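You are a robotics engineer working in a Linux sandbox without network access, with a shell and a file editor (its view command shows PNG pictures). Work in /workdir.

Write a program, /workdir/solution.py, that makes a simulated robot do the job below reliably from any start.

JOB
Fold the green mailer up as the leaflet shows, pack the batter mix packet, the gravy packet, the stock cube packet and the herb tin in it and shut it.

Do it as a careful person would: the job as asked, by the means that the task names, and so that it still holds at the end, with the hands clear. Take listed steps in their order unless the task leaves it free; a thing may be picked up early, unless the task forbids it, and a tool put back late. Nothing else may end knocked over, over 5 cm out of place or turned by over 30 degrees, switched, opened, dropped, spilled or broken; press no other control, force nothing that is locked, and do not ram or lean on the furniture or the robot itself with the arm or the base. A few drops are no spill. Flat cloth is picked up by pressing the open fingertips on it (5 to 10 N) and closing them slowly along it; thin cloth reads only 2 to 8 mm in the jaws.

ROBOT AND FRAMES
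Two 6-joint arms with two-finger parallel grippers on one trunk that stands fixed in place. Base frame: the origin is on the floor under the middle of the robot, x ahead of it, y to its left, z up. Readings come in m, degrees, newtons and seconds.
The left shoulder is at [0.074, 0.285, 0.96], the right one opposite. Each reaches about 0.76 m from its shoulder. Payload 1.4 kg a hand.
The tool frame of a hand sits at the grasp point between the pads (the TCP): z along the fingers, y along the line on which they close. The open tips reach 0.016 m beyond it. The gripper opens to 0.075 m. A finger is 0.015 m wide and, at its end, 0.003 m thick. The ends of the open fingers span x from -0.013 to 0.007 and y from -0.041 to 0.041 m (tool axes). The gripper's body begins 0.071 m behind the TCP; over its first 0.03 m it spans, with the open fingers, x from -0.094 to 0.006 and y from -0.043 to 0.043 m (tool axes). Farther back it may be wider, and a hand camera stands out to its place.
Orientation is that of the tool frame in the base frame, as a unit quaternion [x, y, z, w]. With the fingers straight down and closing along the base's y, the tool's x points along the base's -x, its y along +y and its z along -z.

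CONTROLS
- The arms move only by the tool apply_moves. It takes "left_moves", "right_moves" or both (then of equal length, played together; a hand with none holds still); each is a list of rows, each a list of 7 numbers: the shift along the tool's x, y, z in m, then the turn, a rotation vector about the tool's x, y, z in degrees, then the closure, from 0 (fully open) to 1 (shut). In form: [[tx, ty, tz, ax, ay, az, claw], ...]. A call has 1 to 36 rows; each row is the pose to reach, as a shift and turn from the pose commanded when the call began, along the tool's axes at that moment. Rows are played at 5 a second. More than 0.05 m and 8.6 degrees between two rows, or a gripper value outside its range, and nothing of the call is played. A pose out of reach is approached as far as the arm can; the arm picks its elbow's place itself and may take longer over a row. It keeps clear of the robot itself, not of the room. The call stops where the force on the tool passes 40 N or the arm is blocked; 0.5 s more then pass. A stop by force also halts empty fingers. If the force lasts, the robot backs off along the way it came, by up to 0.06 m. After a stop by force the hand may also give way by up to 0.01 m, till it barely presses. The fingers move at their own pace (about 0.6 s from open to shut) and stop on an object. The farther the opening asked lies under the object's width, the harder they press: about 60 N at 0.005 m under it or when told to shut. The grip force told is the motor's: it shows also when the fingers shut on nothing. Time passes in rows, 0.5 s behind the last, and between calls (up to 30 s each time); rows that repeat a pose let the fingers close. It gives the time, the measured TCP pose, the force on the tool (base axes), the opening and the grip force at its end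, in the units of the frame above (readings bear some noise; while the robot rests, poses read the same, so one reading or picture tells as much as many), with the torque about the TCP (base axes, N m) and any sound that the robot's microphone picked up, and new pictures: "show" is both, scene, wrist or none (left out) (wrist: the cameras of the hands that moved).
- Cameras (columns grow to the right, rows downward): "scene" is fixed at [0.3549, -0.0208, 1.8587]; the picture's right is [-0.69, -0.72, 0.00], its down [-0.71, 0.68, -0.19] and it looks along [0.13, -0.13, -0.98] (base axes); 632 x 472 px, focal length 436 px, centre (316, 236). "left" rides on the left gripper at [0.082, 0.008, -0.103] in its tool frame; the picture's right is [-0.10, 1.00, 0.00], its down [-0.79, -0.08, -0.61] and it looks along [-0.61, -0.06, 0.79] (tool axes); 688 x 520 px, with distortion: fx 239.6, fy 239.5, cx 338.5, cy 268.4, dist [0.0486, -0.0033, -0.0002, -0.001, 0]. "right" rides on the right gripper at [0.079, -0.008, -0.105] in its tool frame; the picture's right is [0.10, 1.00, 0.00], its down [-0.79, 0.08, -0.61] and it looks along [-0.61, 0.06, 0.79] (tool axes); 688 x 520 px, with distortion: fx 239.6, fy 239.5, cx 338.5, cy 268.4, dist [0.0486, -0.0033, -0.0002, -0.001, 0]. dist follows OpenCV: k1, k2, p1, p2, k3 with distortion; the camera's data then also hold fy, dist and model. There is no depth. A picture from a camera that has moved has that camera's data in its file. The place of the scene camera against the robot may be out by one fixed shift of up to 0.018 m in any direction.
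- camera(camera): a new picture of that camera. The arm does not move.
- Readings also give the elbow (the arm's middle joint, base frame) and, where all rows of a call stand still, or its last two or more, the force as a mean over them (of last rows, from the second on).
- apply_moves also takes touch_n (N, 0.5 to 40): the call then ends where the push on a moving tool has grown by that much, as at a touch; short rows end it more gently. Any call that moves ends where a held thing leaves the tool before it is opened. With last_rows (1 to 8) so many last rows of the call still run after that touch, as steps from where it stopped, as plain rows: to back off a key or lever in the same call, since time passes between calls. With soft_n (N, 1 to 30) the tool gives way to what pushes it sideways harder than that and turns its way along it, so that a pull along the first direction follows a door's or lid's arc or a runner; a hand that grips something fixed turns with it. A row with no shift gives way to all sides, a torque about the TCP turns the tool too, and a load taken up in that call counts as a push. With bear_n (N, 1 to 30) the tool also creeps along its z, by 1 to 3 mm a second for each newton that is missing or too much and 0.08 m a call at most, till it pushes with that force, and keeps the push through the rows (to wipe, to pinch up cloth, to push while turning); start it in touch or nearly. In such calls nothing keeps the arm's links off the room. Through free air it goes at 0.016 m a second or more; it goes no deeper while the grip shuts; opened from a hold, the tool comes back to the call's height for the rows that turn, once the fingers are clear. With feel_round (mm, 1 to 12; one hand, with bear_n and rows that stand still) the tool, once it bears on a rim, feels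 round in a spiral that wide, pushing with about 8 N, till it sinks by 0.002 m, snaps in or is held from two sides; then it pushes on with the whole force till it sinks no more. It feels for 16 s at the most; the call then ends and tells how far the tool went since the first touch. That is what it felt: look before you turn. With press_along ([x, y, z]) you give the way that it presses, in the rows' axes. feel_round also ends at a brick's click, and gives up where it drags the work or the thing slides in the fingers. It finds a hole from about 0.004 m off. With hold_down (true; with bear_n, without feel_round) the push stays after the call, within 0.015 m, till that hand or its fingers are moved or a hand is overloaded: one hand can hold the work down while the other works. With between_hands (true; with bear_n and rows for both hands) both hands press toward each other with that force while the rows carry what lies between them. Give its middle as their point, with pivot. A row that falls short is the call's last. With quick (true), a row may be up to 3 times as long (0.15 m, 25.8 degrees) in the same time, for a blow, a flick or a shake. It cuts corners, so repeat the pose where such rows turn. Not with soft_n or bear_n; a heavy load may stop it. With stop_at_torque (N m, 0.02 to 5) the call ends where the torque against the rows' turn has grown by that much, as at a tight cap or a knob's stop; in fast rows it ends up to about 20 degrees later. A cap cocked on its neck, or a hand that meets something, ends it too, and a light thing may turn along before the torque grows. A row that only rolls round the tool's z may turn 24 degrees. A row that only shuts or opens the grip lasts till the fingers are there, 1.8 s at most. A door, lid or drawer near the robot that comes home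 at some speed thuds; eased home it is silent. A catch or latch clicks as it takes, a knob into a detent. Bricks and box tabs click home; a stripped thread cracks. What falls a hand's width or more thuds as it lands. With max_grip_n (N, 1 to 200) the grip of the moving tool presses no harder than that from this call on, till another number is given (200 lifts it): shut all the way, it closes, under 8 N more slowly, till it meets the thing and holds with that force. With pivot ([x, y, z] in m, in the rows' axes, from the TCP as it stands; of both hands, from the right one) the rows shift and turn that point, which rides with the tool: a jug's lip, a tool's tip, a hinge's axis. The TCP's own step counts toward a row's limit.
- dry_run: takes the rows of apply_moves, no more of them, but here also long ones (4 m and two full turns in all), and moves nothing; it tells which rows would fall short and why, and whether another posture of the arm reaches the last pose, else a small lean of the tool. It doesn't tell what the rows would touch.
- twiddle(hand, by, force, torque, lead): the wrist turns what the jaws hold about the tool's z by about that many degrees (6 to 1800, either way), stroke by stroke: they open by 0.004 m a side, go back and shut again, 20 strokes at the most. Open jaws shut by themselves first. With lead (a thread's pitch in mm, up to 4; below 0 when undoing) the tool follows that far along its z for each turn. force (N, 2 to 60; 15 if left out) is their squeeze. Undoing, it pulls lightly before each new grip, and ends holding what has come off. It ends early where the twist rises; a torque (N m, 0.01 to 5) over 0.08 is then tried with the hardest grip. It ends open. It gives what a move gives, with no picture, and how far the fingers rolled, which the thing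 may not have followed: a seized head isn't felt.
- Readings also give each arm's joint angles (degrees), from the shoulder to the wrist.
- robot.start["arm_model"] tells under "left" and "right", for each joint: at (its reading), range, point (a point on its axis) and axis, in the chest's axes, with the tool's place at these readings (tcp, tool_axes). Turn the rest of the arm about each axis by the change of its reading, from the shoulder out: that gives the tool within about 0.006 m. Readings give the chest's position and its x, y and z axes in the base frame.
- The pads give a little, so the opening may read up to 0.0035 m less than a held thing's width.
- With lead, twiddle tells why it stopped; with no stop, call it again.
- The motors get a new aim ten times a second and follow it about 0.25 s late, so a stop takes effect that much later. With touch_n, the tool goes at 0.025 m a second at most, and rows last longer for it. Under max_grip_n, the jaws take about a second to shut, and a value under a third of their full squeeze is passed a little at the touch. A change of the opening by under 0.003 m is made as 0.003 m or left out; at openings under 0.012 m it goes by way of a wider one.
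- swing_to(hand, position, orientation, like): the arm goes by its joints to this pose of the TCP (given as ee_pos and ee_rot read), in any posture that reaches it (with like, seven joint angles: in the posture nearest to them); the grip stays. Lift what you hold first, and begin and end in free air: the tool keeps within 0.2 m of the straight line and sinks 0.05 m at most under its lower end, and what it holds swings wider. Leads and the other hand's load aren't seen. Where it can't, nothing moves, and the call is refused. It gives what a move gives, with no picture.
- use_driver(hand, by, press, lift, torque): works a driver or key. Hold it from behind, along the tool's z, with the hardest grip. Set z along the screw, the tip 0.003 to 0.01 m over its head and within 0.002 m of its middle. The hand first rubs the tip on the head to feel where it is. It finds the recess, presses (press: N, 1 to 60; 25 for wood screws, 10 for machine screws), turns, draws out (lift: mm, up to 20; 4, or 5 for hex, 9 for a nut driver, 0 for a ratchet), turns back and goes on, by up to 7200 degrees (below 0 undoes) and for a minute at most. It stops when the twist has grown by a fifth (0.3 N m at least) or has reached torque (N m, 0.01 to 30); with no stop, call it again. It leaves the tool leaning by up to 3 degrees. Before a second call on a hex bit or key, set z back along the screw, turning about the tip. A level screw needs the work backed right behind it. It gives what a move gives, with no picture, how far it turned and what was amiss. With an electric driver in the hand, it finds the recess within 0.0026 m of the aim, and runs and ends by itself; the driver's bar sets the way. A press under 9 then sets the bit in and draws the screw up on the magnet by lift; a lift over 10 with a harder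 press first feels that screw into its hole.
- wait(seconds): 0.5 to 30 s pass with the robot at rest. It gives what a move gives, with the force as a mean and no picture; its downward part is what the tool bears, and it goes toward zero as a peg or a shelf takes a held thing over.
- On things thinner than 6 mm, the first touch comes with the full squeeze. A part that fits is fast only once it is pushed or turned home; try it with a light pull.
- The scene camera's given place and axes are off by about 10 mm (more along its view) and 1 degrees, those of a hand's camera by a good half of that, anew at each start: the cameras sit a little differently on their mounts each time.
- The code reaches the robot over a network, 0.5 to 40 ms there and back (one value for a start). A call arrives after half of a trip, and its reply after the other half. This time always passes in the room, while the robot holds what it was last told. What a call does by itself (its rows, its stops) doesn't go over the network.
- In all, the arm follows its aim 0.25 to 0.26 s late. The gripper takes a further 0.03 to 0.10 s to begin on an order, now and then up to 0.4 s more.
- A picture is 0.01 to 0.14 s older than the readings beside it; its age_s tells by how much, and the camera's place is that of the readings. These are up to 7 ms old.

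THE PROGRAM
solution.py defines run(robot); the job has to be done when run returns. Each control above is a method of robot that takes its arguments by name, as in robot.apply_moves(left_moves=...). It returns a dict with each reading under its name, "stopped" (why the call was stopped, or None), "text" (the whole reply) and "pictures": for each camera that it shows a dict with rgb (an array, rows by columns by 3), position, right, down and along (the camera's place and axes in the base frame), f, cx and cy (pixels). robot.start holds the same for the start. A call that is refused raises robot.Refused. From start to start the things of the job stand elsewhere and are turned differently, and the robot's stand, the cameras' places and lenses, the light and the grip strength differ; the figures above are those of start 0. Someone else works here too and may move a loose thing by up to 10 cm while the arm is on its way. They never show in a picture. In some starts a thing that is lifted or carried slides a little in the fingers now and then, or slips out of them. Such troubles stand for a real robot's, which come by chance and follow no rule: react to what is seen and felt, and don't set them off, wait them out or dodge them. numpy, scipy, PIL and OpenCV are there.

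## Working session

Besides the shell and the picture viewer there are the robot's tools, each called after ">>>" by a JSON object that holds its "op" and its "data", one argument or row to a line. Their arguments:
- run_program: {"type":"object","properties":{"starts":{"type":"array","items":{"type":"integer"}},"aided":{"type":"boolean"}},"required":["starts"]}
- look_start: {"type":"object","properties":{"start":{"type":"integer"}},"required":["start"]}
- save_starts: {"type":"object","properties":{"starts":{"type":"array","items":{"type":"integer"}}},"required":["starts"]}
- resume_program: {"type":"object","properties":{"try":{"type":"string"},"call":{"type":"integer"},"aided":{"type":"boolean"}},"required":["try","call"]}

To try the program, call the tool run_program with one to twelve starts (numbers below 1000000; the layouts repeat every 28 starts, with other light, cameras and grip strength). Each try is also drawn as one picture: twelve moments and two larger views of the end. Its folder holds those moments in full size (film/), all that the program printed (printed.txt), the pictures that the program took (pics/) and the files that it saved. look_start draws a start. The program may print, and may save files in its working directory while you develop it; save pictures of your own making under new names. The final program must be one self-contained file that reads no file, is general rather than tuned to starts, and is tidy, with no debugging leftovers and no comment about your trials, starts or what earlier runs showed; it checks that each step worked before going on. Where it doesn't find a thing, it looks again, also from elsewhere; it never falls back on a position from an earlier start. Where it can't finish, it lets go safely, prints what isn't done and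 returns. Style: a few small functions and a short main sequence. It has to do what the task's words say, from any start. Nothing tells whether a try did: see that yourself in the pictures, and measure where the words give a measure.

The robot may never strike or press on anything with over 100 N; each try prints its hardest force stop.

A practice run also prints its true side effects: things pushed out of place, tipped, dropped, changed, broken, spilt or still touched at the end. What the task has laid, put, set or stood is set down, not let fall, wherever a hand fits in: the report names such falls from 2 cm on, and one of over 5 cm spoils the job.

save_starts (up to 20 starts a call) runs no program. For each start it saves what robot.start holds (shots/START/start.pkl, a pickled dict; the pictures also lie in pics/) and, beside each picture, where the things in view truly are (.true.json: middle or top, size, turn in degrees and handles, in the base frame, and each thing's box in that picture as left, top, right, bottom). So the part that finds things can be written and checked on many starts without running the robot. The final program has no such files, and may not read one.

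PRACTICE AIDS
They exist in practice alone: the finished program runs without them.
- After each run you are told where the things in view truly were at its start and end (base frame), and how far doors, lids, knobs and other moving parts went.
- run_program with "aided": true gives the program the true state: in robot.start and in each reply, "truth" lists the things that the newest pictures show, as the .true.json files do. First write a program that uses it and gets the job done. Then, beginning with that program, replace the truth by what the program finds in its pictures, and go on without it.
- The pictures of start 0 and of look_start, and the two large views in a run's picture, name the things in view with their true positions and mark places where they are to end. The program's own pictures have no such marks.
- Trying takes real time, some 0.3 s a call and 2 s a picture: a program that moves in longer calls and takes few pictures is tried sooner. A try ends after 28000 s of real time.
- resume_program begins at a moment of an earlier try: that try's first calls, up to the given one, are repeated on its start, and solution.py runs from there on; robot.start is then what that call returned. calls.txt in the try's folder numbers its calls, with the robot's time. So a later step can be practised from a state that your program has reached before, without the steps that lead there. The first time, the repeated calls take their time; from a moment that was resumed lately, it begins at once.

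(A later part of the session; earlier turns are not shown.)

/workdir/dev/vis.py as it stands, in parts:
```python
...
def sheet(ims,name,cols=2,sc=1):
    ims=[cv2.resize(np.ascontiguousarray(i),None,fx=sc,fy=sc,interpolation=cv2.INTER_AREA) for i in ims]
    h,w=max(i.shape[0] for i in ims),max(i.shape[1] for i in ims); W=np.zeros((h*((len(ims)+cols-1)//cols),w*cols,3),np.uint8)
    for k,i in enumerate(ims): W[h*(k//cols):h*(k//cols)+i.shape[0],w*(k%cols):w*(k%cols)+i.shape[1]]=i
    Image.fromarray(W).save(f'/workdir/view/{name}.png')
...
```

>>> {"op": "resume_program", "data": {
  "try": "092_start9",
  "call": 266,
  "aided": true
}}

```text
start 9: the program ran to its end; ended at 426 s after 32 calls; force stops 0; side effects: kit box front is still touched; kit box right inner is still touched; picture: runs/100_start9/film.png
truly, at the start (base frame, m): green mailer middle [0.304, 0.133, 0.741], turned -74.0 degrees; batter mix packet middle [0.22, -0.234, 0.755], turned 101.0 degrees; green mailer inside top [0.307, 0.134, 0.743], turned -74.0 degrees; gravy packet middle [0.293, -0.224, 0.754], turned 96.0 degrees; stock cube packet middle [0.366, -0.213, 0.753], turned 100.0 degrees; herb tin middle [0.44, -0.202, 0.754], turned 95.0 degrees; green mailer front wall middle [0.209, 0.105, 0.741], turned to 0.0 degrees (shut 90.0, open 0.0); green mailer right front ear middle [0.248, -0.024, 0.741], turned to -0.0 degrees (shut 90.0, open 0.0); green mailer right outer wall middle [0.343, -0.003, 0.741], turned to 0.0 degrees (shut 90.0, open 0.0); small steel tray middle [0.327, -0.219, 0.746], turned 98.0 degrees; green mailer right wall top middle [0.353, -0.037, 0.741], turned to 0.0 degrees (shut 90.0, open 0.0); green mailer back wall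 middle [0.399, 0.161, 0.741], turned to -0.0 degrees (shut 90.0, open 0.0); green mailer right inner wall middle [0.363, -0.071, 0.741], turned to 0.0 degrees (shut 90.0, open 0.0); green mailer right back ear middle [0.435, 0.031, 0.741], turned to 0.0 degrees (shut 90.0, open 0.0); green mailer left front ear middle [0.172, 0.234, 0.741], turned to -0.0 degrees (shut 90.0, open 0.0); green mailer left outer wall middle [0.264, 0.268, 0.741], turned to 0.0 degrees (shut 90.0, open 0.0)
truly, at the end (base frame, m): green mailer middle [0.368, 0.189, 0.741], turned -89.0 degrees; green mailer inside top [0.372, 0.189, 0.743], turned -89.0 degrees; gravy packet middle [0.293, -0.224, 0.754], turned 96.0 degrees; green mailer right inner wall middle [0.369, 0.113, 0.826], turned to 52.7 degrees (shut 90.0, open 0.0); green mailer right wall top middle [0.369, 0.083, 0.81], turned to 12.3 degrees (shut 90.0, open 0.0); green mailer front wall middle [0.301, 0.189, 0.774], turned to 90.1 degrees (shut 90.0, open 0.0); green mailer left front ear middle [0.33, 0.295, 0.773], turned to 87.4 degrees (shut 90.0, open 0.0); green mailer right outer wall middle [0.369, 0.081, 0.774], turned to 90.8 degrees (shut 90.0, open 0.0); green mailer right front ear middle [0.332, 0.09, 0.773], turned to 101.5 degrees (shut 90.0, open 0.0); green mailer right back ear middle [0.425, 0.087, 0.783], turned to 93.5 degrees (shut 90.0, open 0.0); green mailer left outer wall middle [0.366, 0.33, 0.742], turned to 0.2 degrees (shut 90.0, open 0.0); green mailer left back ear middle [0.422, 0.297, 0.783], turned to 85.2 degrees (shut 90.0, open 0.0); green mailer right lid wing middle [0.5, 0.07, 0.856], turned to 0.0 degrees (shut 90.0, open 0.0); green mailer back wall middle [0.45, 0.19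, 0.77], turned to 60.5 degrees (shut 90.0, open 0.0); green mailer left wall top middle [0.366, 0.366, 0.742], turned to 0.0 degrees (shut 90.0, open 0.0); green mailer lid middle [0.498, 0.191, 0.855], turned to 0.3 degrees (shut 90.0, open 0.0)
truly, parts that move: green mailer front wall turns from 90 (shut) to 0 (open) degrees: 0 at the start, 0 to 90.3 on the way, 90.1 at the end; green mailer right front ear turns from 90 (shut) to 0 (open) degrees: -0 at the start, -0 to 101.5 on the way, 101.5 at the end; green mailer right outer wall turns from 90 (shut) to 0 (open) degrees: 0 at the start, 0 to 90.8 on the way, 90.8 at the end; green mailer right wall top turns from 90 (shut) to 0 (open) degrees: 0 at the start, -0.4 to 21.1 on the way, 12.3 at the end; green mailer back wall turns from 90 (shut) to 0 (open) degrees: -0 at the start, -0 to 60.5 on the way, 60.5 at the end; green mailer right inner wall turns from 90 (shut) to 0 (open) degrees: 0 at the start, -0.3 to 52.7 on the way, 52.7 at the end; green mailer right back ear turns from 90 (shut) to 0 (open) degrees: 0 at the start, 0 to 94 on the way, 93.5 at the end; green mailer left front ear turns from 90 (shut) to 0 (open) degrees: -0 at the start, -0 to 87.4 on the way, 87.4 at the end
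SNAP b F=90.1 B=60.5 Lid=0.3 LFe=87.4 LBe=85.2 LO=0.2 LT=0.0 RFe=101.5 RBe=93.5 RW=0.0 RO=90.8 RT=12.3 RI=52.6
```

```bash
cd /workdir; cut -c1-190 runs/100_start9/log.txt | tail -8; cat > dev/snaps.py <<'E'
import sys,glob,cv2; from vis import sheet
fs=[f for p in sys.argv[2:] for f in sorted(glob.glob(f'/workdir/runs/{sys.argv[1]}*/snap_{p}.png'))]; print(fs)
sheet([cv2.imread(f)[...,::-1] for f in fs],'snaps',cols=2 if len(fs)>1 else 1)
E
cd dev; python3 snaps.py 100 'a_left' 'b_*'
```

```text
#276 crease_side r(262 -35 11) e(0 0 0) F(1 -1 2) g0 
#279 tip_up l(-41 -53 87) e(0 -3 0) F(0 0 1) g2 M+(1 -3 0 t20) 
#281 crease_side r(226 -35 7) e(4 0 -1) F(3 -1 2) g0 M+(-4 -2 0 t20) F=90 
#282 crease_side r(222 -36 22) e(2 -1 -3) F(1 0 -2) g0 l(-45 -79 41) e(-4 -6 0) F(-2 0 13) g2 M+(0 -3 1 t0) RO=11 RT=7 RI=6 
#289 crease_side r(97 -10 102) e(0 2 0) F(4 -1 1) g0 RFe=90 RBe=92 RO=90 RT=11 RI=9 
SNAP a F=90.2 B=60.2 LFe=87.4 LBe=85.2 LO=0.2 LT=0.0 RFe=90.1 RBe=92.0 RW=0.0 RO=90.4 RT=11.1 RI=8.8
#295 crease_side r(81 -10 88) e(5 2 3) F(8 -2 10) g0 RFe=102 RI=52 
SNAP b F=90.1 B=60.5 Lid=0.3 LFe=87.4 LBe=85.2 LO=0.2 LT=0.0 RFe=101.5 RBe=93.5 RW=0.0 RO=90.8 RT=12.3 RI=52.6
['/workdir/runs/100_start9/snap_a_left.png', '/workdir/runs/100_start9/snap_b_left.png', '/workdir/runs/100_start9/snap_b_right.png', '/workdir/runs/100_start9/snap_b_scene.png']
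```

View /workdir/view/snaps.png

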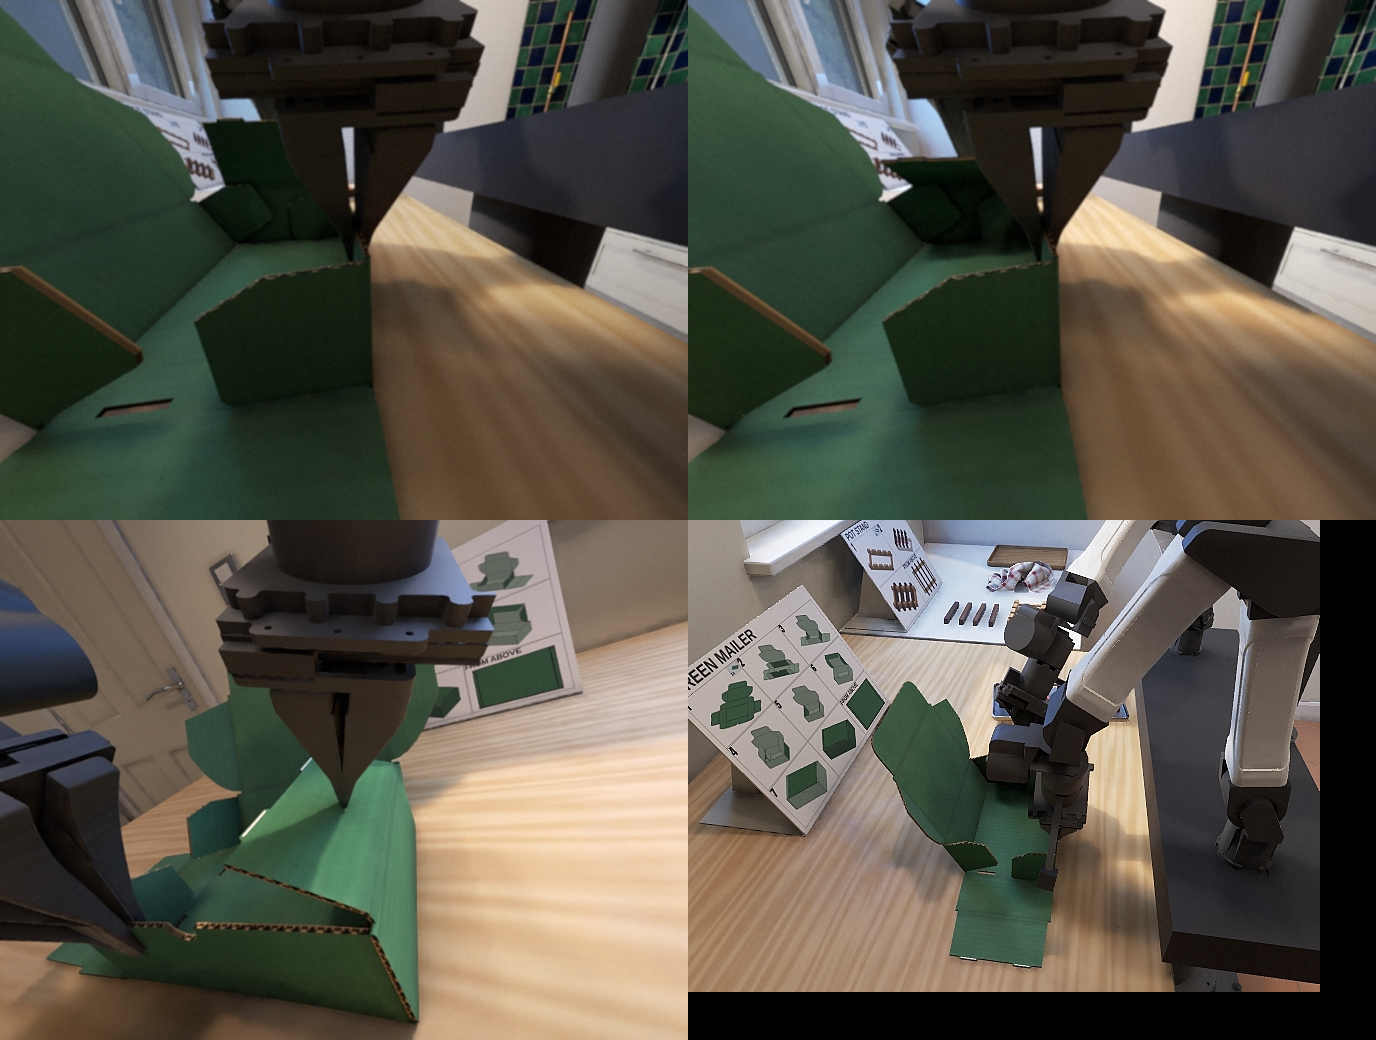

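```bash
cd /workdir; wc -l src/*.py; cat src/e_fold.py
```

```text
  182 src/a_base.py
  121 src/b_model.py
  317 src/c_track.py
  283 src/d_rig.py
  554 src/e_fold.py
   26 src/g_main.py
 1483 total


# ---------------------------------------------------------------- finding and placing the mailer

SQUARE_ON = -90.0
BEST_SPOT = vec(385, 180, TABLE)
SURVEY = (
    {'left': ((340, 370, 130), (-90, -90, 15)), 'right': ((350, -60, 130), (90, 90, 15))},
    {'left': ((330, 300, 150), (0, 0, 20)), 'right': ((330, -10, 140), (20, 60, 30))},
    {'left': ((390, 280, 120), (80, -90, 40)), 'right': ((390, 20, 120), (-40, 80, 42))},
)


def until(rig, done, action, *arguments):
    """Do something, with more effort each time, till new pictures show that it is done.

    A hand that the action leaves pressing goes on holding the mailer.
    """
    for effort in range(4):
        if done():
            return
        try:
            action(rig, *arguments, effort)
        except Stopped as stop:
            print(f'Stopped in {action.__name__}: {stop}')
            let_go(rig)
        look_it_over(rig)
    if not done():
        raise Unfinished(action.__name__.replace('_', ' ') + " didn't work")


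def look_it_over(rig):
    for arm in rig.arms.values():
        if not arm.is_pressing():
            arm.stand_back()
    rig.look()


def let_go(rig):
    for arm in rig.arms.values():
        if arm.is_pressing() or arm.crowding([arm.aim()]) > 200:
            arm.withdraw(gap=min(arm.opening() + 27, FULL_GAP) if arm.opening() > 1 else None)


def survey(rig):
    """Find the mailer, and look at it from several sides to learn the arms' errors."""
    rig.tracker.assume('place', [*BEST_SPOT[:2], SQUARE_ON], vec(20, 20, 5))
    rig.tracker.locate(View('scene', rig.reply['pictures']['scene'], rig.reply), 180)
    views = []
    for poses in SURVEY:
        for hand, (place, leaning) in poses.items():
            rig.arms[hand].travel(rig.local(Aim(vec(*place), lean(*leaning), 0)))
        views += rig.look()
    rig.spot = free_spot(rig.tracker, views)


def free_spot(tracker, views):
    """A place for the flat mailer in good reach of both arms and clear of what isn't bare table."""
    grid = np.array([(x, y, TABLE) for x in range(310, 740, 8) for y in range(-110, 420, 8)])
    votes = np.zeros(len(grid))
    for view in views:
        lens = tracker.lens(view)[0]
        seen = view.shows(lens, tracker.balls(view), grid) & (tracker.shape().distance(grid) > 10)
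        columns, rows = np.int32(view.pixels(lens, grid[seen])).T
        warmth = np.log(view.rgb[rows, columns] + 10.0) @ vec(1, 0, -1)
        if seen.any():
            votes[seen] += np.where(warmth < np.percentile(warmth, 65) - 0.22, 1, -1)
    taken = grid[votes > 0]
    spots = [BEST_SPOT + vec(x, y, 0) for x in range(-18, 1, 6) for y in range(0, 81, 8)]
    return min(spots, key=lambda spot: np.sum(Shape({}, spot, SQUARE_ON).distance(taken) < 28)
               + np.linalg.norm(spot - BEST_SPOT) / 6)


def on_spot(rig):
    origin, yaw = rig.tracker.frame()
    return np.linalg.norm(origin - rig.spot) < 16 and cos(yaw - SQUARE_ON) > cos(5)


def toward_spot(rig, share):
    """The shift and turn that take the mailer a share of the way to its spot."""
    yaw = rig.tracker.frame()[1]
    return share * rig.from_base(rig.spot), rz(share * atan(sin(SQUARE_ON - yaw), cos(SQUARE_ON - yaw)))


def reaching(arm, place):
    """Shut fingers at a place: upright near the shoulder, and leaning out farther from it."""
    away = arm.rig.axes().T @ (arm.rig.to_base(place) - vec(60, -300 * arm.side, 0))
    bearing = atan(away[1], away[0])
    return Aim(place, lean(bearing, bearing, np.interp(np.hypot(*away[:2]), [420, 620], [0, 42])), 0)


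def touch_down(rig, aims):
    """Lower the fingertips onto the table. Gives the heights at which the arms feel it."""
    rig.move({arm: [shifted(aim, 14 * UP)] for arm, aim in aims.items()})
    rig.move({arm: [aim, Aim(force=-1.5 * UP)] for arm, aim in aims.items()}, step=5, track=2, most=1)
    return {arm: arm.felt_place()[2] for arm in aims}


def slide_blank(rig, effort):
    """Catch the flat blank between two fingertips in opposite notches, and slide it to its spot."""
    def at(arm, diagonal, clear, height, share=0):
        shift, rot = toward_spot(rig, share)
        return reaching(arm, shift + arm.side * rot @ vec(166 + clear, diagonal * (64 + clear), 0) + height * UP)

    arms, whole_way = rig.arms.values(), np.linspace(0, 1, 7)
    diagonal = min((-1, 1), key=lambda d: sum(arm.crowding([at(arm, d, 15, 40, share) for share in whole_way], False)
                                              for arm in arms))
    for arm in arms:
        arm.travel(at(arm, diagonal, 20, 80))
    rig.look()
    table = touch_down(rig, {arm: at(arm, diagonal, 20, 0) for arm in arms})
    rig.move({arm: [at(arm, diagonal, -effort, table[arm])._replace(force=-0.7 * UP)] for arm in arms}, step=5, hold=0)
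    rig.move({arm: [at(arm, diagonal, -effort, table[arm], share) for share in whole_way] for arm in arms},
             step=8, track=3, most=2)
    rig.move({arm: [at(arm, diagonal, 12, 4, 1)._replace(force=NO_FORCE)] for arm in arms}, step=8)
    rig.move({arm: [at(arm, diagonal, 15, 60, 1)] for arm in arms}, hold=0)
    rig.tracker.assume('place', [*rig.spot[:2], SQUARE_ON], vec(10, 10, 3))


def carry_to_spot(rig, effort):
    arm = rig.left
    grip_front(arm, 40, 3)
    held = arm.aim()
    path = [Aim(shift + rot @ held.place + 2 * UP, rot @ held.rot, force=NO_FORCE)
            for shift, rot in (toward_spot(rig, share) for share in (0, 0.5, 1))]
    arm.move(*path, step=10, turn_step=3, track=2, most=7 + effort, hold=3)
    rig.tracker.assume('place', [*rig.spot[:2], SQUARE_ON], vec(10, 10, 3))
    arm.withdraw(gap=30)


# ---------------------------------------------------------------- holding the mailer

def press_on(arm, aim, force):
    """Set the fingertips down on the card and keep pressing."""
    arm.lead_with()
    arm.approach(shifted(aim, 40 * (UP - aim.rot[:, 2])))
    arm.move(Aim(aim.place + 10 * UP), step=15, track=3)
    arm.move(aim, Aim(force=-3 * UP), step=4, track=2, most=1.5)
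    arm.move(Aim(force=-force * UP), force_step=4, hold=2, keep=True)


def grip_front(arm, x, force):
    """Take the front wall by its top, hold it upright and press it down."""
    def at(angle):
        outward = 90 + 90 * arm.side
        return Aim(arm.rig.shape({'front': angle}).point('front', arm.side * x, -106.5),
                   rx(90 - angle) @ lean(outward, outward, 31))

    arm.lead_with()
    arm.approach(shifted(at(arm.rig.angle('front')), 75 * UP)._replace(gap=38))
    arm.move(at(arm.rig.angle('front')), step=15, track=3)
    arm.grip(0, 50)
    arm.move(at(89)._replace(force=-force * UP), force_step=3)


def hold_floor(rig, place, rot):
    if not rig.right.is_pressing():
        press_on(rig.right, Aim(vec(*place, CARD), rot, 0), 19)


def tip_up(arm, pivot, angle):
    """Lift the gripped front wall, so that the mailer tips about a line across it. Gives the aim that sets it down."""
    held, line = arm.aim(), vec(0, pivot, 0)
    arm.move(Aim(force=NO_FORCE), Aim(line + rx(-angle) @ (held.place - line), rx(-angle) @ held.rot),
             step=12, force_step=5, track=4, hold=2)
    return held


# ---------------------------------------------------------------- the front and back walls

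def hold_floor_for_front(rig):
    hold_floor(rig, (40, 30), lean(100, 170, 40))


def lift_front_edge(rig, effort):
    """Press on the flat wall's edge and draw it up by friction, while the other hand holds against that.

    The finger leaves the table slowly, so that it has slid against the edge before it rises.
    """
    def lifting(angle):
        force = vec(0, np.interp(angle, [45, 66], [1, 0.7]), np.interp(angle, [0, 22, 66], [0.1, 0.27, -0.27]))
        return Aim(edge + 61.5 * vec(0, 1 - cos(angle), sin(angle)), force=(12 + 1.5 * effort) * force)

    def with_counter(aims):
        return {arm: aims, rig.right: [Aim(force=holding - vec(0, 0.6 * aim.force[1], 0)) for aim in aims]}

    hold_floor_for_front(rig)
    arm, holding = rig.left, rig.right.aim().force
    arm.lead_with(-FULL_GAP / 2)
    arm.approach(Aim(vec(-30, -140, 70), lean(0, 90, 8), FULL_GAP))
    edge = vec(-30, -128, touch_down(rig, {arm: Aim(vec(-30, -140, 0))})[arm])
    rig.expect('front', 25)
    rig.move(with_counter([Aim(edge, force=vec(0, 3, -1.5))]), step=4, hold=0)
    rig.move(with_counter([lifting(0), lifting(8)]), step=0.7, force_step=1, hold=0)
    rig.move(with_counter([*map(lifting, np.linspace(14, 55, 7))]), step=5, force_step=3, hold=5)
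    rig.move(with_counter([Aim(lifting(55).place - vec(0, 15, 20), force=NO_FORCE),
                           Aim(edge + vec(0, -18, 35), force=NO_FORCE)]), step=10, force_step=5, hold=0)
    arm.move(Aim(edge + vec(0, -10, 80)), hold=0)


def raise_front(rig, effort):
    """Get a finger under the lifted edge and push the wall far past upright, as it springs back."""
    def at(angle, clear=0.0):
        rot = lean(0, 45, np.interp(angle, [45, 135], [6, 25]))
        if angle > 85:
            return Aim(vec(-30, -66.5 - 54 * cos(angle - 2), 1.5 + 54 * sin(angle - 2)), rot, FULL_GAP, NO_FORCE)
        edge = vec(-30, -67.5 - clear - 65 * cos(angle), 1.5 + 65 * sin(angle))
        return Aim(edge + 12 * rot[:, 2], rot, FULL_GAP, NO_FORCE)

    def pushing(angle):
        way = angle + np.interp(angle, [15, 70], [45, 0])
        return at(angle)._replace(force=np.interp(angle, [30, 60, 100, 150], [8, 4, 3, 6]) * vec(0, sin(way), cos(way)))

    until(rig, lambda: rig.angle('front') > 16, lift_front_edge)
    arm = rig.left
    hold_floor_for_front(rig)
    arm.lead_with(-FULL_GAP / 2)
    arm.approach(shifted(at(rig.angle('front'), 10), 55 * UP))
    start = min(rig.angle('front'), 85)
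    arm.move(at(start, 10), step=12, track=3)
    arm.move(at(start)._replace(force=vec(0, 6, 0)), step=5)
    rig.expect('front', 89)
    for hand in SIDE:
        rig.expect(hand + ' front ear', -28)
    arm.move(*map(pushing, np.linspace(start + 5, 151 + 2 * effort, 16)), step=10, track=2, most=5, hold=3)
    rig.wait(3)
    arm.move(*map(at, (130, 100, 85, 70)), Aim(at(70, 5).place + 50 * UP), step=15, force_step=4, hold=0)
    rig.right.withdraw()


def pinch_up_wing(rig, effort):
    """Stand one finger behind the flat left wing's crease, and prise its edge up with the other."""
    def tipped(angle):
        return turn([0, angle, 0]) @ lean(90, 90, 20)

    arm, press, squeeze = rig.left, 16 + 3 * effort, 11 + 2 * effort
    arm.lead_with(FULL_GAP / 2)
    arm.approach(Aim(vec(-161, 208, 60), tipped(-2), FULL_GAP))
    touch_down(rig, {arm: Aim(vec(-161, 208, 0))})
    arm.lead_with(-20)
    arm.move(Aim(force=-press * UP), force_step=4)
    arm.grip(0, squeeze)
    arm.lead_with(-arm.opening() / 2)
    arm.move(Aim(force=vec(0.35 * squeeze, 0, -press)), Aim(rot=tipped(48)), turn_step=2.5)
    rig.expect('left wing', 20)
    arm.grip(FULL_GAP, rows=3)
    start = arm.aim().place
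    arm.move(Aim(force=NO_FORCE), Aim(start + vec(-10, 0, 30), tipped(22)), Aim(start + 70 * UP, tipped(0)),
             force_step=5, hold=0)


def hold_floor_for_back(rig):
    hold_floor(rig, (85, -25), lean(200, 178, 28))


def lift_lid(rig, effort):
    """Slip a finger under the lifted wing and swing the lid up once, so that it stays off the table."""
    def at(angle):
        bearing = np.interp(angle, [10, 50], [40, 15])
        return Aim(vec(-105, 66.5 + 145 * cos(angle), 3 + 145 * sin(angle)), lean(90 + bearing, bearing, 64))

    until(rig, lambda: rig.angle('left wing') > 14, pinch_up_wing)
    arm, rot = rig.left, at(0).rot
    hold_floor_for_back(rig)
    arm.lead_with(-np.sign(rot[2, 1]) * FULL_GAP / 2)
    arm.approach(Aim(vec(-165, 170, 70), rot, FULL_GAP))
    arm.move(Aim(vec(-165, 170, 22)))
    arm.move(Aim(vec(-160, 175, 4)), step=5, track=2, most=2)
    arm.move(Aim(vec(-108, 212, 4)), step=8, track=3, most=2)
    rig.expect('back', 25)
    arm.move(*map(at, range(6, 67 + 6 * effort, 6)), step=16, track=3)
    rig.wait(3)
    arm.move(at(50), at(35), at(20), Aim(at(20).place + vec(-80, -20, 0)), hold=0)


def raise_back(rig, effort):
    """Reach under the lid and push it over toward the front wall."""
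    def at(angle, x=-78):
        bearing = np.interp(angle, [20, 60, 120], [25, 10, 0])
        return Aim(vec(x, 66.5 + 120 * cos(angle), 3 + 120 * sin(angle)),
                   lean(90 + bearing, bearing, np.interp(angle, [90, 150], [58, 45])), 0)

    def push(start, top, end):
        arm.move(*map(at, np.arange(top, start, -8)[::-1]), step=18, track=3)
        rig.wait(3)
        arm.move(*map(at, np.arange(end, top, 10)[::-1]))

    until(rig, lambda: rig.angle('back') > 16, lift_lid)
    arm, start = rig.left, max(rig.angle('back') - 18, 6)
    hold_floor_for_back(rig)
    arm.approach(shifted(at(start, -180), 35 * UP))
    arm.move(at(start, -175), at(start), step=18, track=3)
    rig.expect('back', 60)
    push(start, 103, 45)
    rig.right.withdraw()
    hold_floor(rig, (160, -25), lean(100, 180, 34))
    push(45, 139, 65)
    arm.move(Aim(at(65).place + vec(-110, 0, 20), lean(115, 25, 50)), hold=0)
    rig.expect('back', 68)
    rig.right.withdraw()


# ---------------------------------------------------------------- ears and wings

FLAPS = {   # where a finger pushes each flap, and how the tool leans at first and at last
    'left front ear': ((-149, -90.5), lean(170, 0, 10), lean(170, 0, 10)),
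    'right front ear': ((149, -90.5), lean(180, 180, 30), lean(180, 180, 30)),
    'left back ear': ((-149, 88), lean(110, 15, 42), lean(160, 90, 40)),
    'right back ear': ((149, 88), lean(90, 180, 42), lean(48, 115, 39)),
    'left wing': ((-141.5, 201), lean(110, 15, 38), lean(140, 80, 42)),
    'right wing': ((141.5, 201), lean(90, 180, 42), lean(55, 115, 42)),
}


def fold_flap(arm, name, effort):
    """Push a flap round its crease, far enough to spring back to a right angle."""
    rig, (spot, first_lean, last_lean) = arm.rig, FLAPS[name]

    def at(angle, clear=5):
        giving = {'lid': np.interp(angle, [0, 25, 90, 155], [0, 6, 0, -18])} if 'wing' in name else {}
        shape = rig.shape({name: angle, **giving})
        place, crease = shape.point(name, *spot, -clear), shape.hinges[CREASES.index(name)][1]
        return Aim(place + crease * max(24 - place[2], 0) / crease[2],
                   blend(first_lean, last_lean, np.clip((angle - 25) / 115, 0, 1)), 0)

    start, top = rig.angle(name) - 18, (158 if 'wing' in name else 151) + 3 * effort
    arm.approach(shifted(at(start, 20), -70 * first_lean[:, 2]))
    arm.move(at(start, 20), step=20, hold=0)
    rig.expect(name, 90)
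    arm.move(*map(at, np.linspace(start + 10, top, 12)), step=13, turn_step=8, track=2, hold=2)
    rig.wait(3)
    arm.move(*map(at, range(135, 69, -16)), step=20, turn_step=8, hold=0)
    arm.move(shifted(arm.aim(), 25 * UP - 55 * arm.aim().rot[:, 2]), hold=0)


def fold_flaps(rig, arm, names, effort):
    grip_front(arm.other, 80 if arm.side > 0 else 74, 9)
    for name in names:
        if rig.angle(name) < 78:
            fold_flap(arm, name, effort)
    arm.other.withdraw(gap=30)


def fold_on_both_sides(rig, *flaps):
    for arm in (rig.right, rig.left):
        names = [f'{arm.hand} {flap}' for flap in flaps]
        until(rig, lambda: on_spot(rig), carry_to_spot)
        until(rig, lambda: min(map(rig.angle, names)) >= 78, fold_flaps, arm, names)


# ---------------------------------------------------------------- the side walls

WALL_LEAN = 24


def hold_back_upright(rig, effort):
    """Pull the back wall up by its left ear, and press that ear down on the floor."""
    def at(angle):
        return Aim(rig.shape({'back': angle}).point('left back ear', -146, 103), lean(90, 90, 38))

    arm = rig.left
    let_go(rig)
    arm.approach(shifted(at(rig.angle('back')), vec(0, -28, 68))._replace(gap=34))
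    start = min(rig.angle('back'), 75)
    arm.move(at(start), step=15, track=3)
    arm.grip(0, 14)
    arm.move(*(at(angle)._replace(force=vec(0, -1, -5 - effort)) for angle in np.linspace(start, 91 + 3 * effort, 3)),
             step=5, force_step=4, track=2, most=2, hold=2)
    rig.expect('back', 89)


def hold_for_side(arm):
    if not arm.other.is_pressing():
        grip_front(arm.other, 45, 14)


SIDE_CREASING = (   # the angles of the outer wall, top and inner wall; the finger's lever, tilt, gap and force
    (30, 10, 8, 42, 42, 0, 2), (45, 12, 9, 42, 33, 0, 2), (60, 10, 8, 40, 27, 0, 2), (75, 9, 7, 34, 25, 0, 2),
    (90, 12, 9, 30, 25, 0, 4), (90, 30, 11, 30, 25, 0, 6), (90, 55, 10, 30, 25, 0, 4))
SIDE_ROLLING = (
    (60, 30, 3, 42, 27, 15, 1), (75, 35, 5, 42, 25, 35, 2), (90, 42, 8, 42, 24, 54, 3), (90, 56, 10, 42, 24, 60, 3),
    (90, 70, 10, 42, 20, 64, 4), (90, 86, 10, 42, 18, 66, 4), (90, 100, 10, 42, 15, 66, 4), (90, 100, 25, 42, 12, 63, 3),
    (90, 96, 42, 42, 8, 58, 3), (90, 92, 60, 44, 4, 46, 3))


def pushing_side(arm, outer_angle, top_angle, inner_angle, lever, tilt, gap=0, force=0):
    """The jaws across a side wall, one finger pushing on its inner wall, the hand leaning clear of the lid."""
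    inner = arm.hand + ' inner'
    shape = Shape({arm.hand + ' outer': outer_angle, arm.hand + ' top': top_angle, inner: inner_angle})
    rot = rx(np.interp(outer_angle, [30, 75], [0, WALL_LEAN])) @ lean(90, 90 + 90 * arm.side, tilt)
    place = shape.point(inner, arm.side * (180 + lever), np.interp(outer_angle, [30, 75], [-35, -12]), -2)
    return Aim(place - arm.side * gap / 2 * rot[:, 1], rot, gap, force * shape.inward(inner))


def expect_side(rig, arm, outer_angle, top_angle, inner_angle):
    rig.expect(arm.hand + ' outer', outer_angle)
    rig.tracker.assume(arm.hand + ' top', top_angle, 4)
    rig.tracker.assume(arm.hand + ' inner', inner_angle, 4)


def crease_side(rig, arm, effort):
    """Tip the mailer to get a finger under its flat side, push that upright, and start the fold at its top."""
    under = pushing_side(arm, 4.5, 0, 0, 42, 50)
    hold_for_side(arm)
    arm.approach(shifted(under, arm.mirrored(45, 0, 55)))
    arm.move(shifted(under, arm.mirrored(40, 0, 2)), step=15, track=3)
    held = tip_up(arm.other, 66.5, 20 + 2 * effort)
    arm.move(shifted(under, arm.mirrored(-4 * effort, 0, 0)), step=10, track=3, most=2)
    expect_side(rig, arm, 48, 26, 2)
    rig.move({arm: [pushing_side(arm, 10, 4, 3, 42, 50, 0, 2)], arm.other: [held]}, step=8, force_step=3)
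    arm.move(*(pushing_side(arm, *row) for row in SIDE_CREASING), step=10, turn_step=8, track=3, hold=4)
    arm.move(pushing_side(arm, 75, 30, 0, 38, 25), pushing_side(arm, 50, 15, 0, 42, 30), Aim(arm.mirrored(225, -30, 120)),
             step=20, turn_step=8, force_step=4, hold=0)


def roll_side(rig, arm):
    """Push the side up by its inner wall, and bend that over the ears between the open jaws."""
    beside = pushing_side(arm, min(rig.angle(arm.hand + ' outer'), 55) - 14, 26, 2, 42, 32)
    arm.approach(shifted(beside, arm.mirrored(40, 0, 25)))
    arm.move(beside, grip=15, hold=0)
    expect_side(rig, arm, 50, 55, 45)
    arm.move(*(pushing_side(arm, *row) for row in SIDE_ROLLING), step=10, turn_step=8, track=2, hold=0)


def astride_wall(arm, height, tilt, gap):
    return Aim(arm.mirrored(103, -12, height), rx(WALL_LEAN) @ lean(90, 90 + 90 * arm.side, tilt), gap, NO_FORCE)


def squeeze_side(arm):
    """Squeeze the doubled wall, rocking the jaws to ease its tabs over the floor. Tells whether it has closed."""
    for squeeze in (25, 25, 35, 45):
        arm.move(astride_wall(arm, 25, -4, 32), step=4)
        if arm.felt_place()[2] > 45:
            return False
        arm.grip(0, squeeze, rows=4)
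        arm.move(astride_wall(arm, 27, 9, 0), astride_wall(arm, 27, 0, 0), turn_step=2.5, hold=2)
        if arm.opening() < 12:
            return arm.opening() > 6
    return False


def seat_side(rig, arm):
    """Stroke the closed wall down between the jaws, and press on its top, till both tabs have clicked."""
    expect_side(rig, arm, 90, 81, 98)
    arm.grip(18, rows=3)
    arm.move(astride_wall(arm, 38, 0, 18), step=10, track=2)
    arm.grip(0, 8)
    arm.move(astride_wall(arm, 22, 0, 0), step=2, hold=2)
    arm.withdraw(gap=38)
    if rig.clicks[arm.hand] < 2:
        press_on(arm, Aim(arm.mirrored(102, -5, 70), lean(180, 90 + 90 * arm.side, 20), 38), 16)
        arm.withdraw()


def flatten_left_wing(rig, effort):
    """Bend the wing that lifted the lid back out of the side wall's way."""
    arm, rot = rig.left, lean(160, 75, 40)
    hold_for_side(arm)
    arm.approach(Aim(vec(-150, 0, 165), rot, 0))
    rig.expect('left wing', 0)
    arm.move(Aim(vec(-138, 30, 148)), Aim(vec(-138, 100 + 5 * effort, 148)), step=12, track=3)
    rig.wait(2)
    arm.move(Aim(vec(-140, 40, 150)), Aim(vec(-170, 0, 165)), hold=0)


def fold_side(rig, arm, effort):
    if arm is rig.left:
        until(rig, lambda: rig.angle('left wing') < 7, flatten_left_wing)
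    until(rig, lambda: rig.angle(arm.hand + ' outer') > 20, crease_side, arm)
    if arm is rig.right:
        until(rig, lambda: rig.left.is_pressing() and rig.angle('back') > 85, hold_back_upright)
    hold_for_side(arm)
    rig.listening_to = arm.hand
    roll_side(rig, arm)
    if squeeze_side(arm):
        seat_side(rig, arm)
    else:
        arm.withdraw(FULL_GAP, arm.mirrored(50, 0, 75))


def side_is_home(rig, hand):
    return rig.angle(hand + ' outer') > 82 and rig.clicks[hand] >= 2


def fold_side_walls(rig):
    for arm in (rig.right, rig.left):
        until(rig, lambda: on_spot(rig), carry_to_spot)
        until(rig, lambda: side_is_home(rig, arm.hand), fold_side, arm)
        let_go(rig)
        look_it_over(rig)


# ---------------------------------------------------------------- the tuck flap and the lid

OVER_LID = lean(180, 0, 15)


def hold_right_wall(rig):
    press_on(rig.right, Aim(vec(105, 25, 68), lean(90, 175, 35), 0), 18)


def crease_tuck(rig, effort):
    """Take the tuck flap by its faces and twist it forward."""
    def at(angle, gap=0, press=4):
        lid = np.interp(angle, [40, 80], [0, -6])
        shape = Shape({'back': 90, 'lid': lid, 'tuck': angle - lid})
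        return Aim(shape.point('tuck', 10, 274.7), rx(angle) @ OVER_LID, gap, -press * UP)

    arm = rig.left
    hold_right_wall(rig)
    astride = at(8, 52, 0)
    arm.approach(shifted(astride, vec(-140, 0, 45)))
    arm.move(Aim(astride.place + vec(-70, 0, 15)), astride, step=16, track=3)
    arm.grip(0, 40)
    rig.expect('tuck', 46)
    arm.move(*map(at, np.linspace(18, 80 + 3 * effort, 6)), step=12, turn_step=6, track=3, hold=3)
    rig.wait(2)
    arm.move(at(55, 0, 0), turn_step=8, force_step=4)
    arm.withdraw(30, -65 * arm.aim().rot[:, 2])
    rig.right.withdraw()


def swing_lid_shut(rig, effort):
    """Fold the tuck flap under with one finger, carry the lid down with both in the jaws, and press it home."""
    def folding(angle, force=0.0, clear=3):
        shape = Shape({'back': 90, 'lid': np.interp(angle, [50, 85, 140], [upright, 3, 0]), 'tuck': angle})
        place = shape.point('tuck', 25, np.interp(angle, [50, 90], [292, 298.7]), -clear) + rx(5) @ vec(0, 32, 0)
        return Aim(place, rx(5) @ OVER_LID, 64, force * (shape.inward('tuck') - UP / 3))

    def carrying(angle, tilt, gap, force, inward=0):
        shape = Shape({'back': 90.5, 'lid': angle})
        return Aim(shape.point('lid', 25, 224.7, -2) - rx(tilt) @ vec(0, gap / 2, 0), rx(tilt) @ OVER_LID, gap,
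                   force * shape.inward('lid') - inward * rx(angle) @ UP)

    until(rig, lambda: rig.angle('tuck') > 35, crease_tuck)
    arm, start, upright = rig.left, rig.angle('tuck'), rig.angle('back') + rig.angle('lid') - 90
    hold_right_wall(rig)
    arm.approach(shifted(folding(start, 0, 22), 15 * UP))
    arm.move(folding(start, 0, 22), folding(start), step=10, track=3)
    rig.expect('lid', 90)
    rig.expect('tuck', 90)
    arm.move(*(folding(angle, np.interp(angle, [55, 90], [0, 5])) for angle in np.linspace(start + 20, 140, 6)),
             step=8, track=2)
    arm.move(carrying(2, 4, 38, 2, 5), step=4, track=3, hold=0, grip=40)
    arm.move(*(carrying(angle, max(4, angle - 28), 38, 4, 3) for angle in np.linspace(10, 62, 7)), step=12, track=2)
    arm.move(carrying(74, 40, 38, 4, 2), step=6, track=2)
    arm.move(carrying(75, 20, 50, 4), carrying(75, 0, 72, 4), step=4, track=2)
    arm.move(carrying(81, 0, 75, 4), carrying(87, 0, 75, 5), carrying(90, 0, 75, 12), step=5, track=2, force_step=3, hold=2)
    arm.withdraw()
    rig.right.withdraw()


def shut_lid(rig):
    until(rig, lambda: rig.angle('back') + rig.angle('lid') > 170, swing_lid_shut)
```

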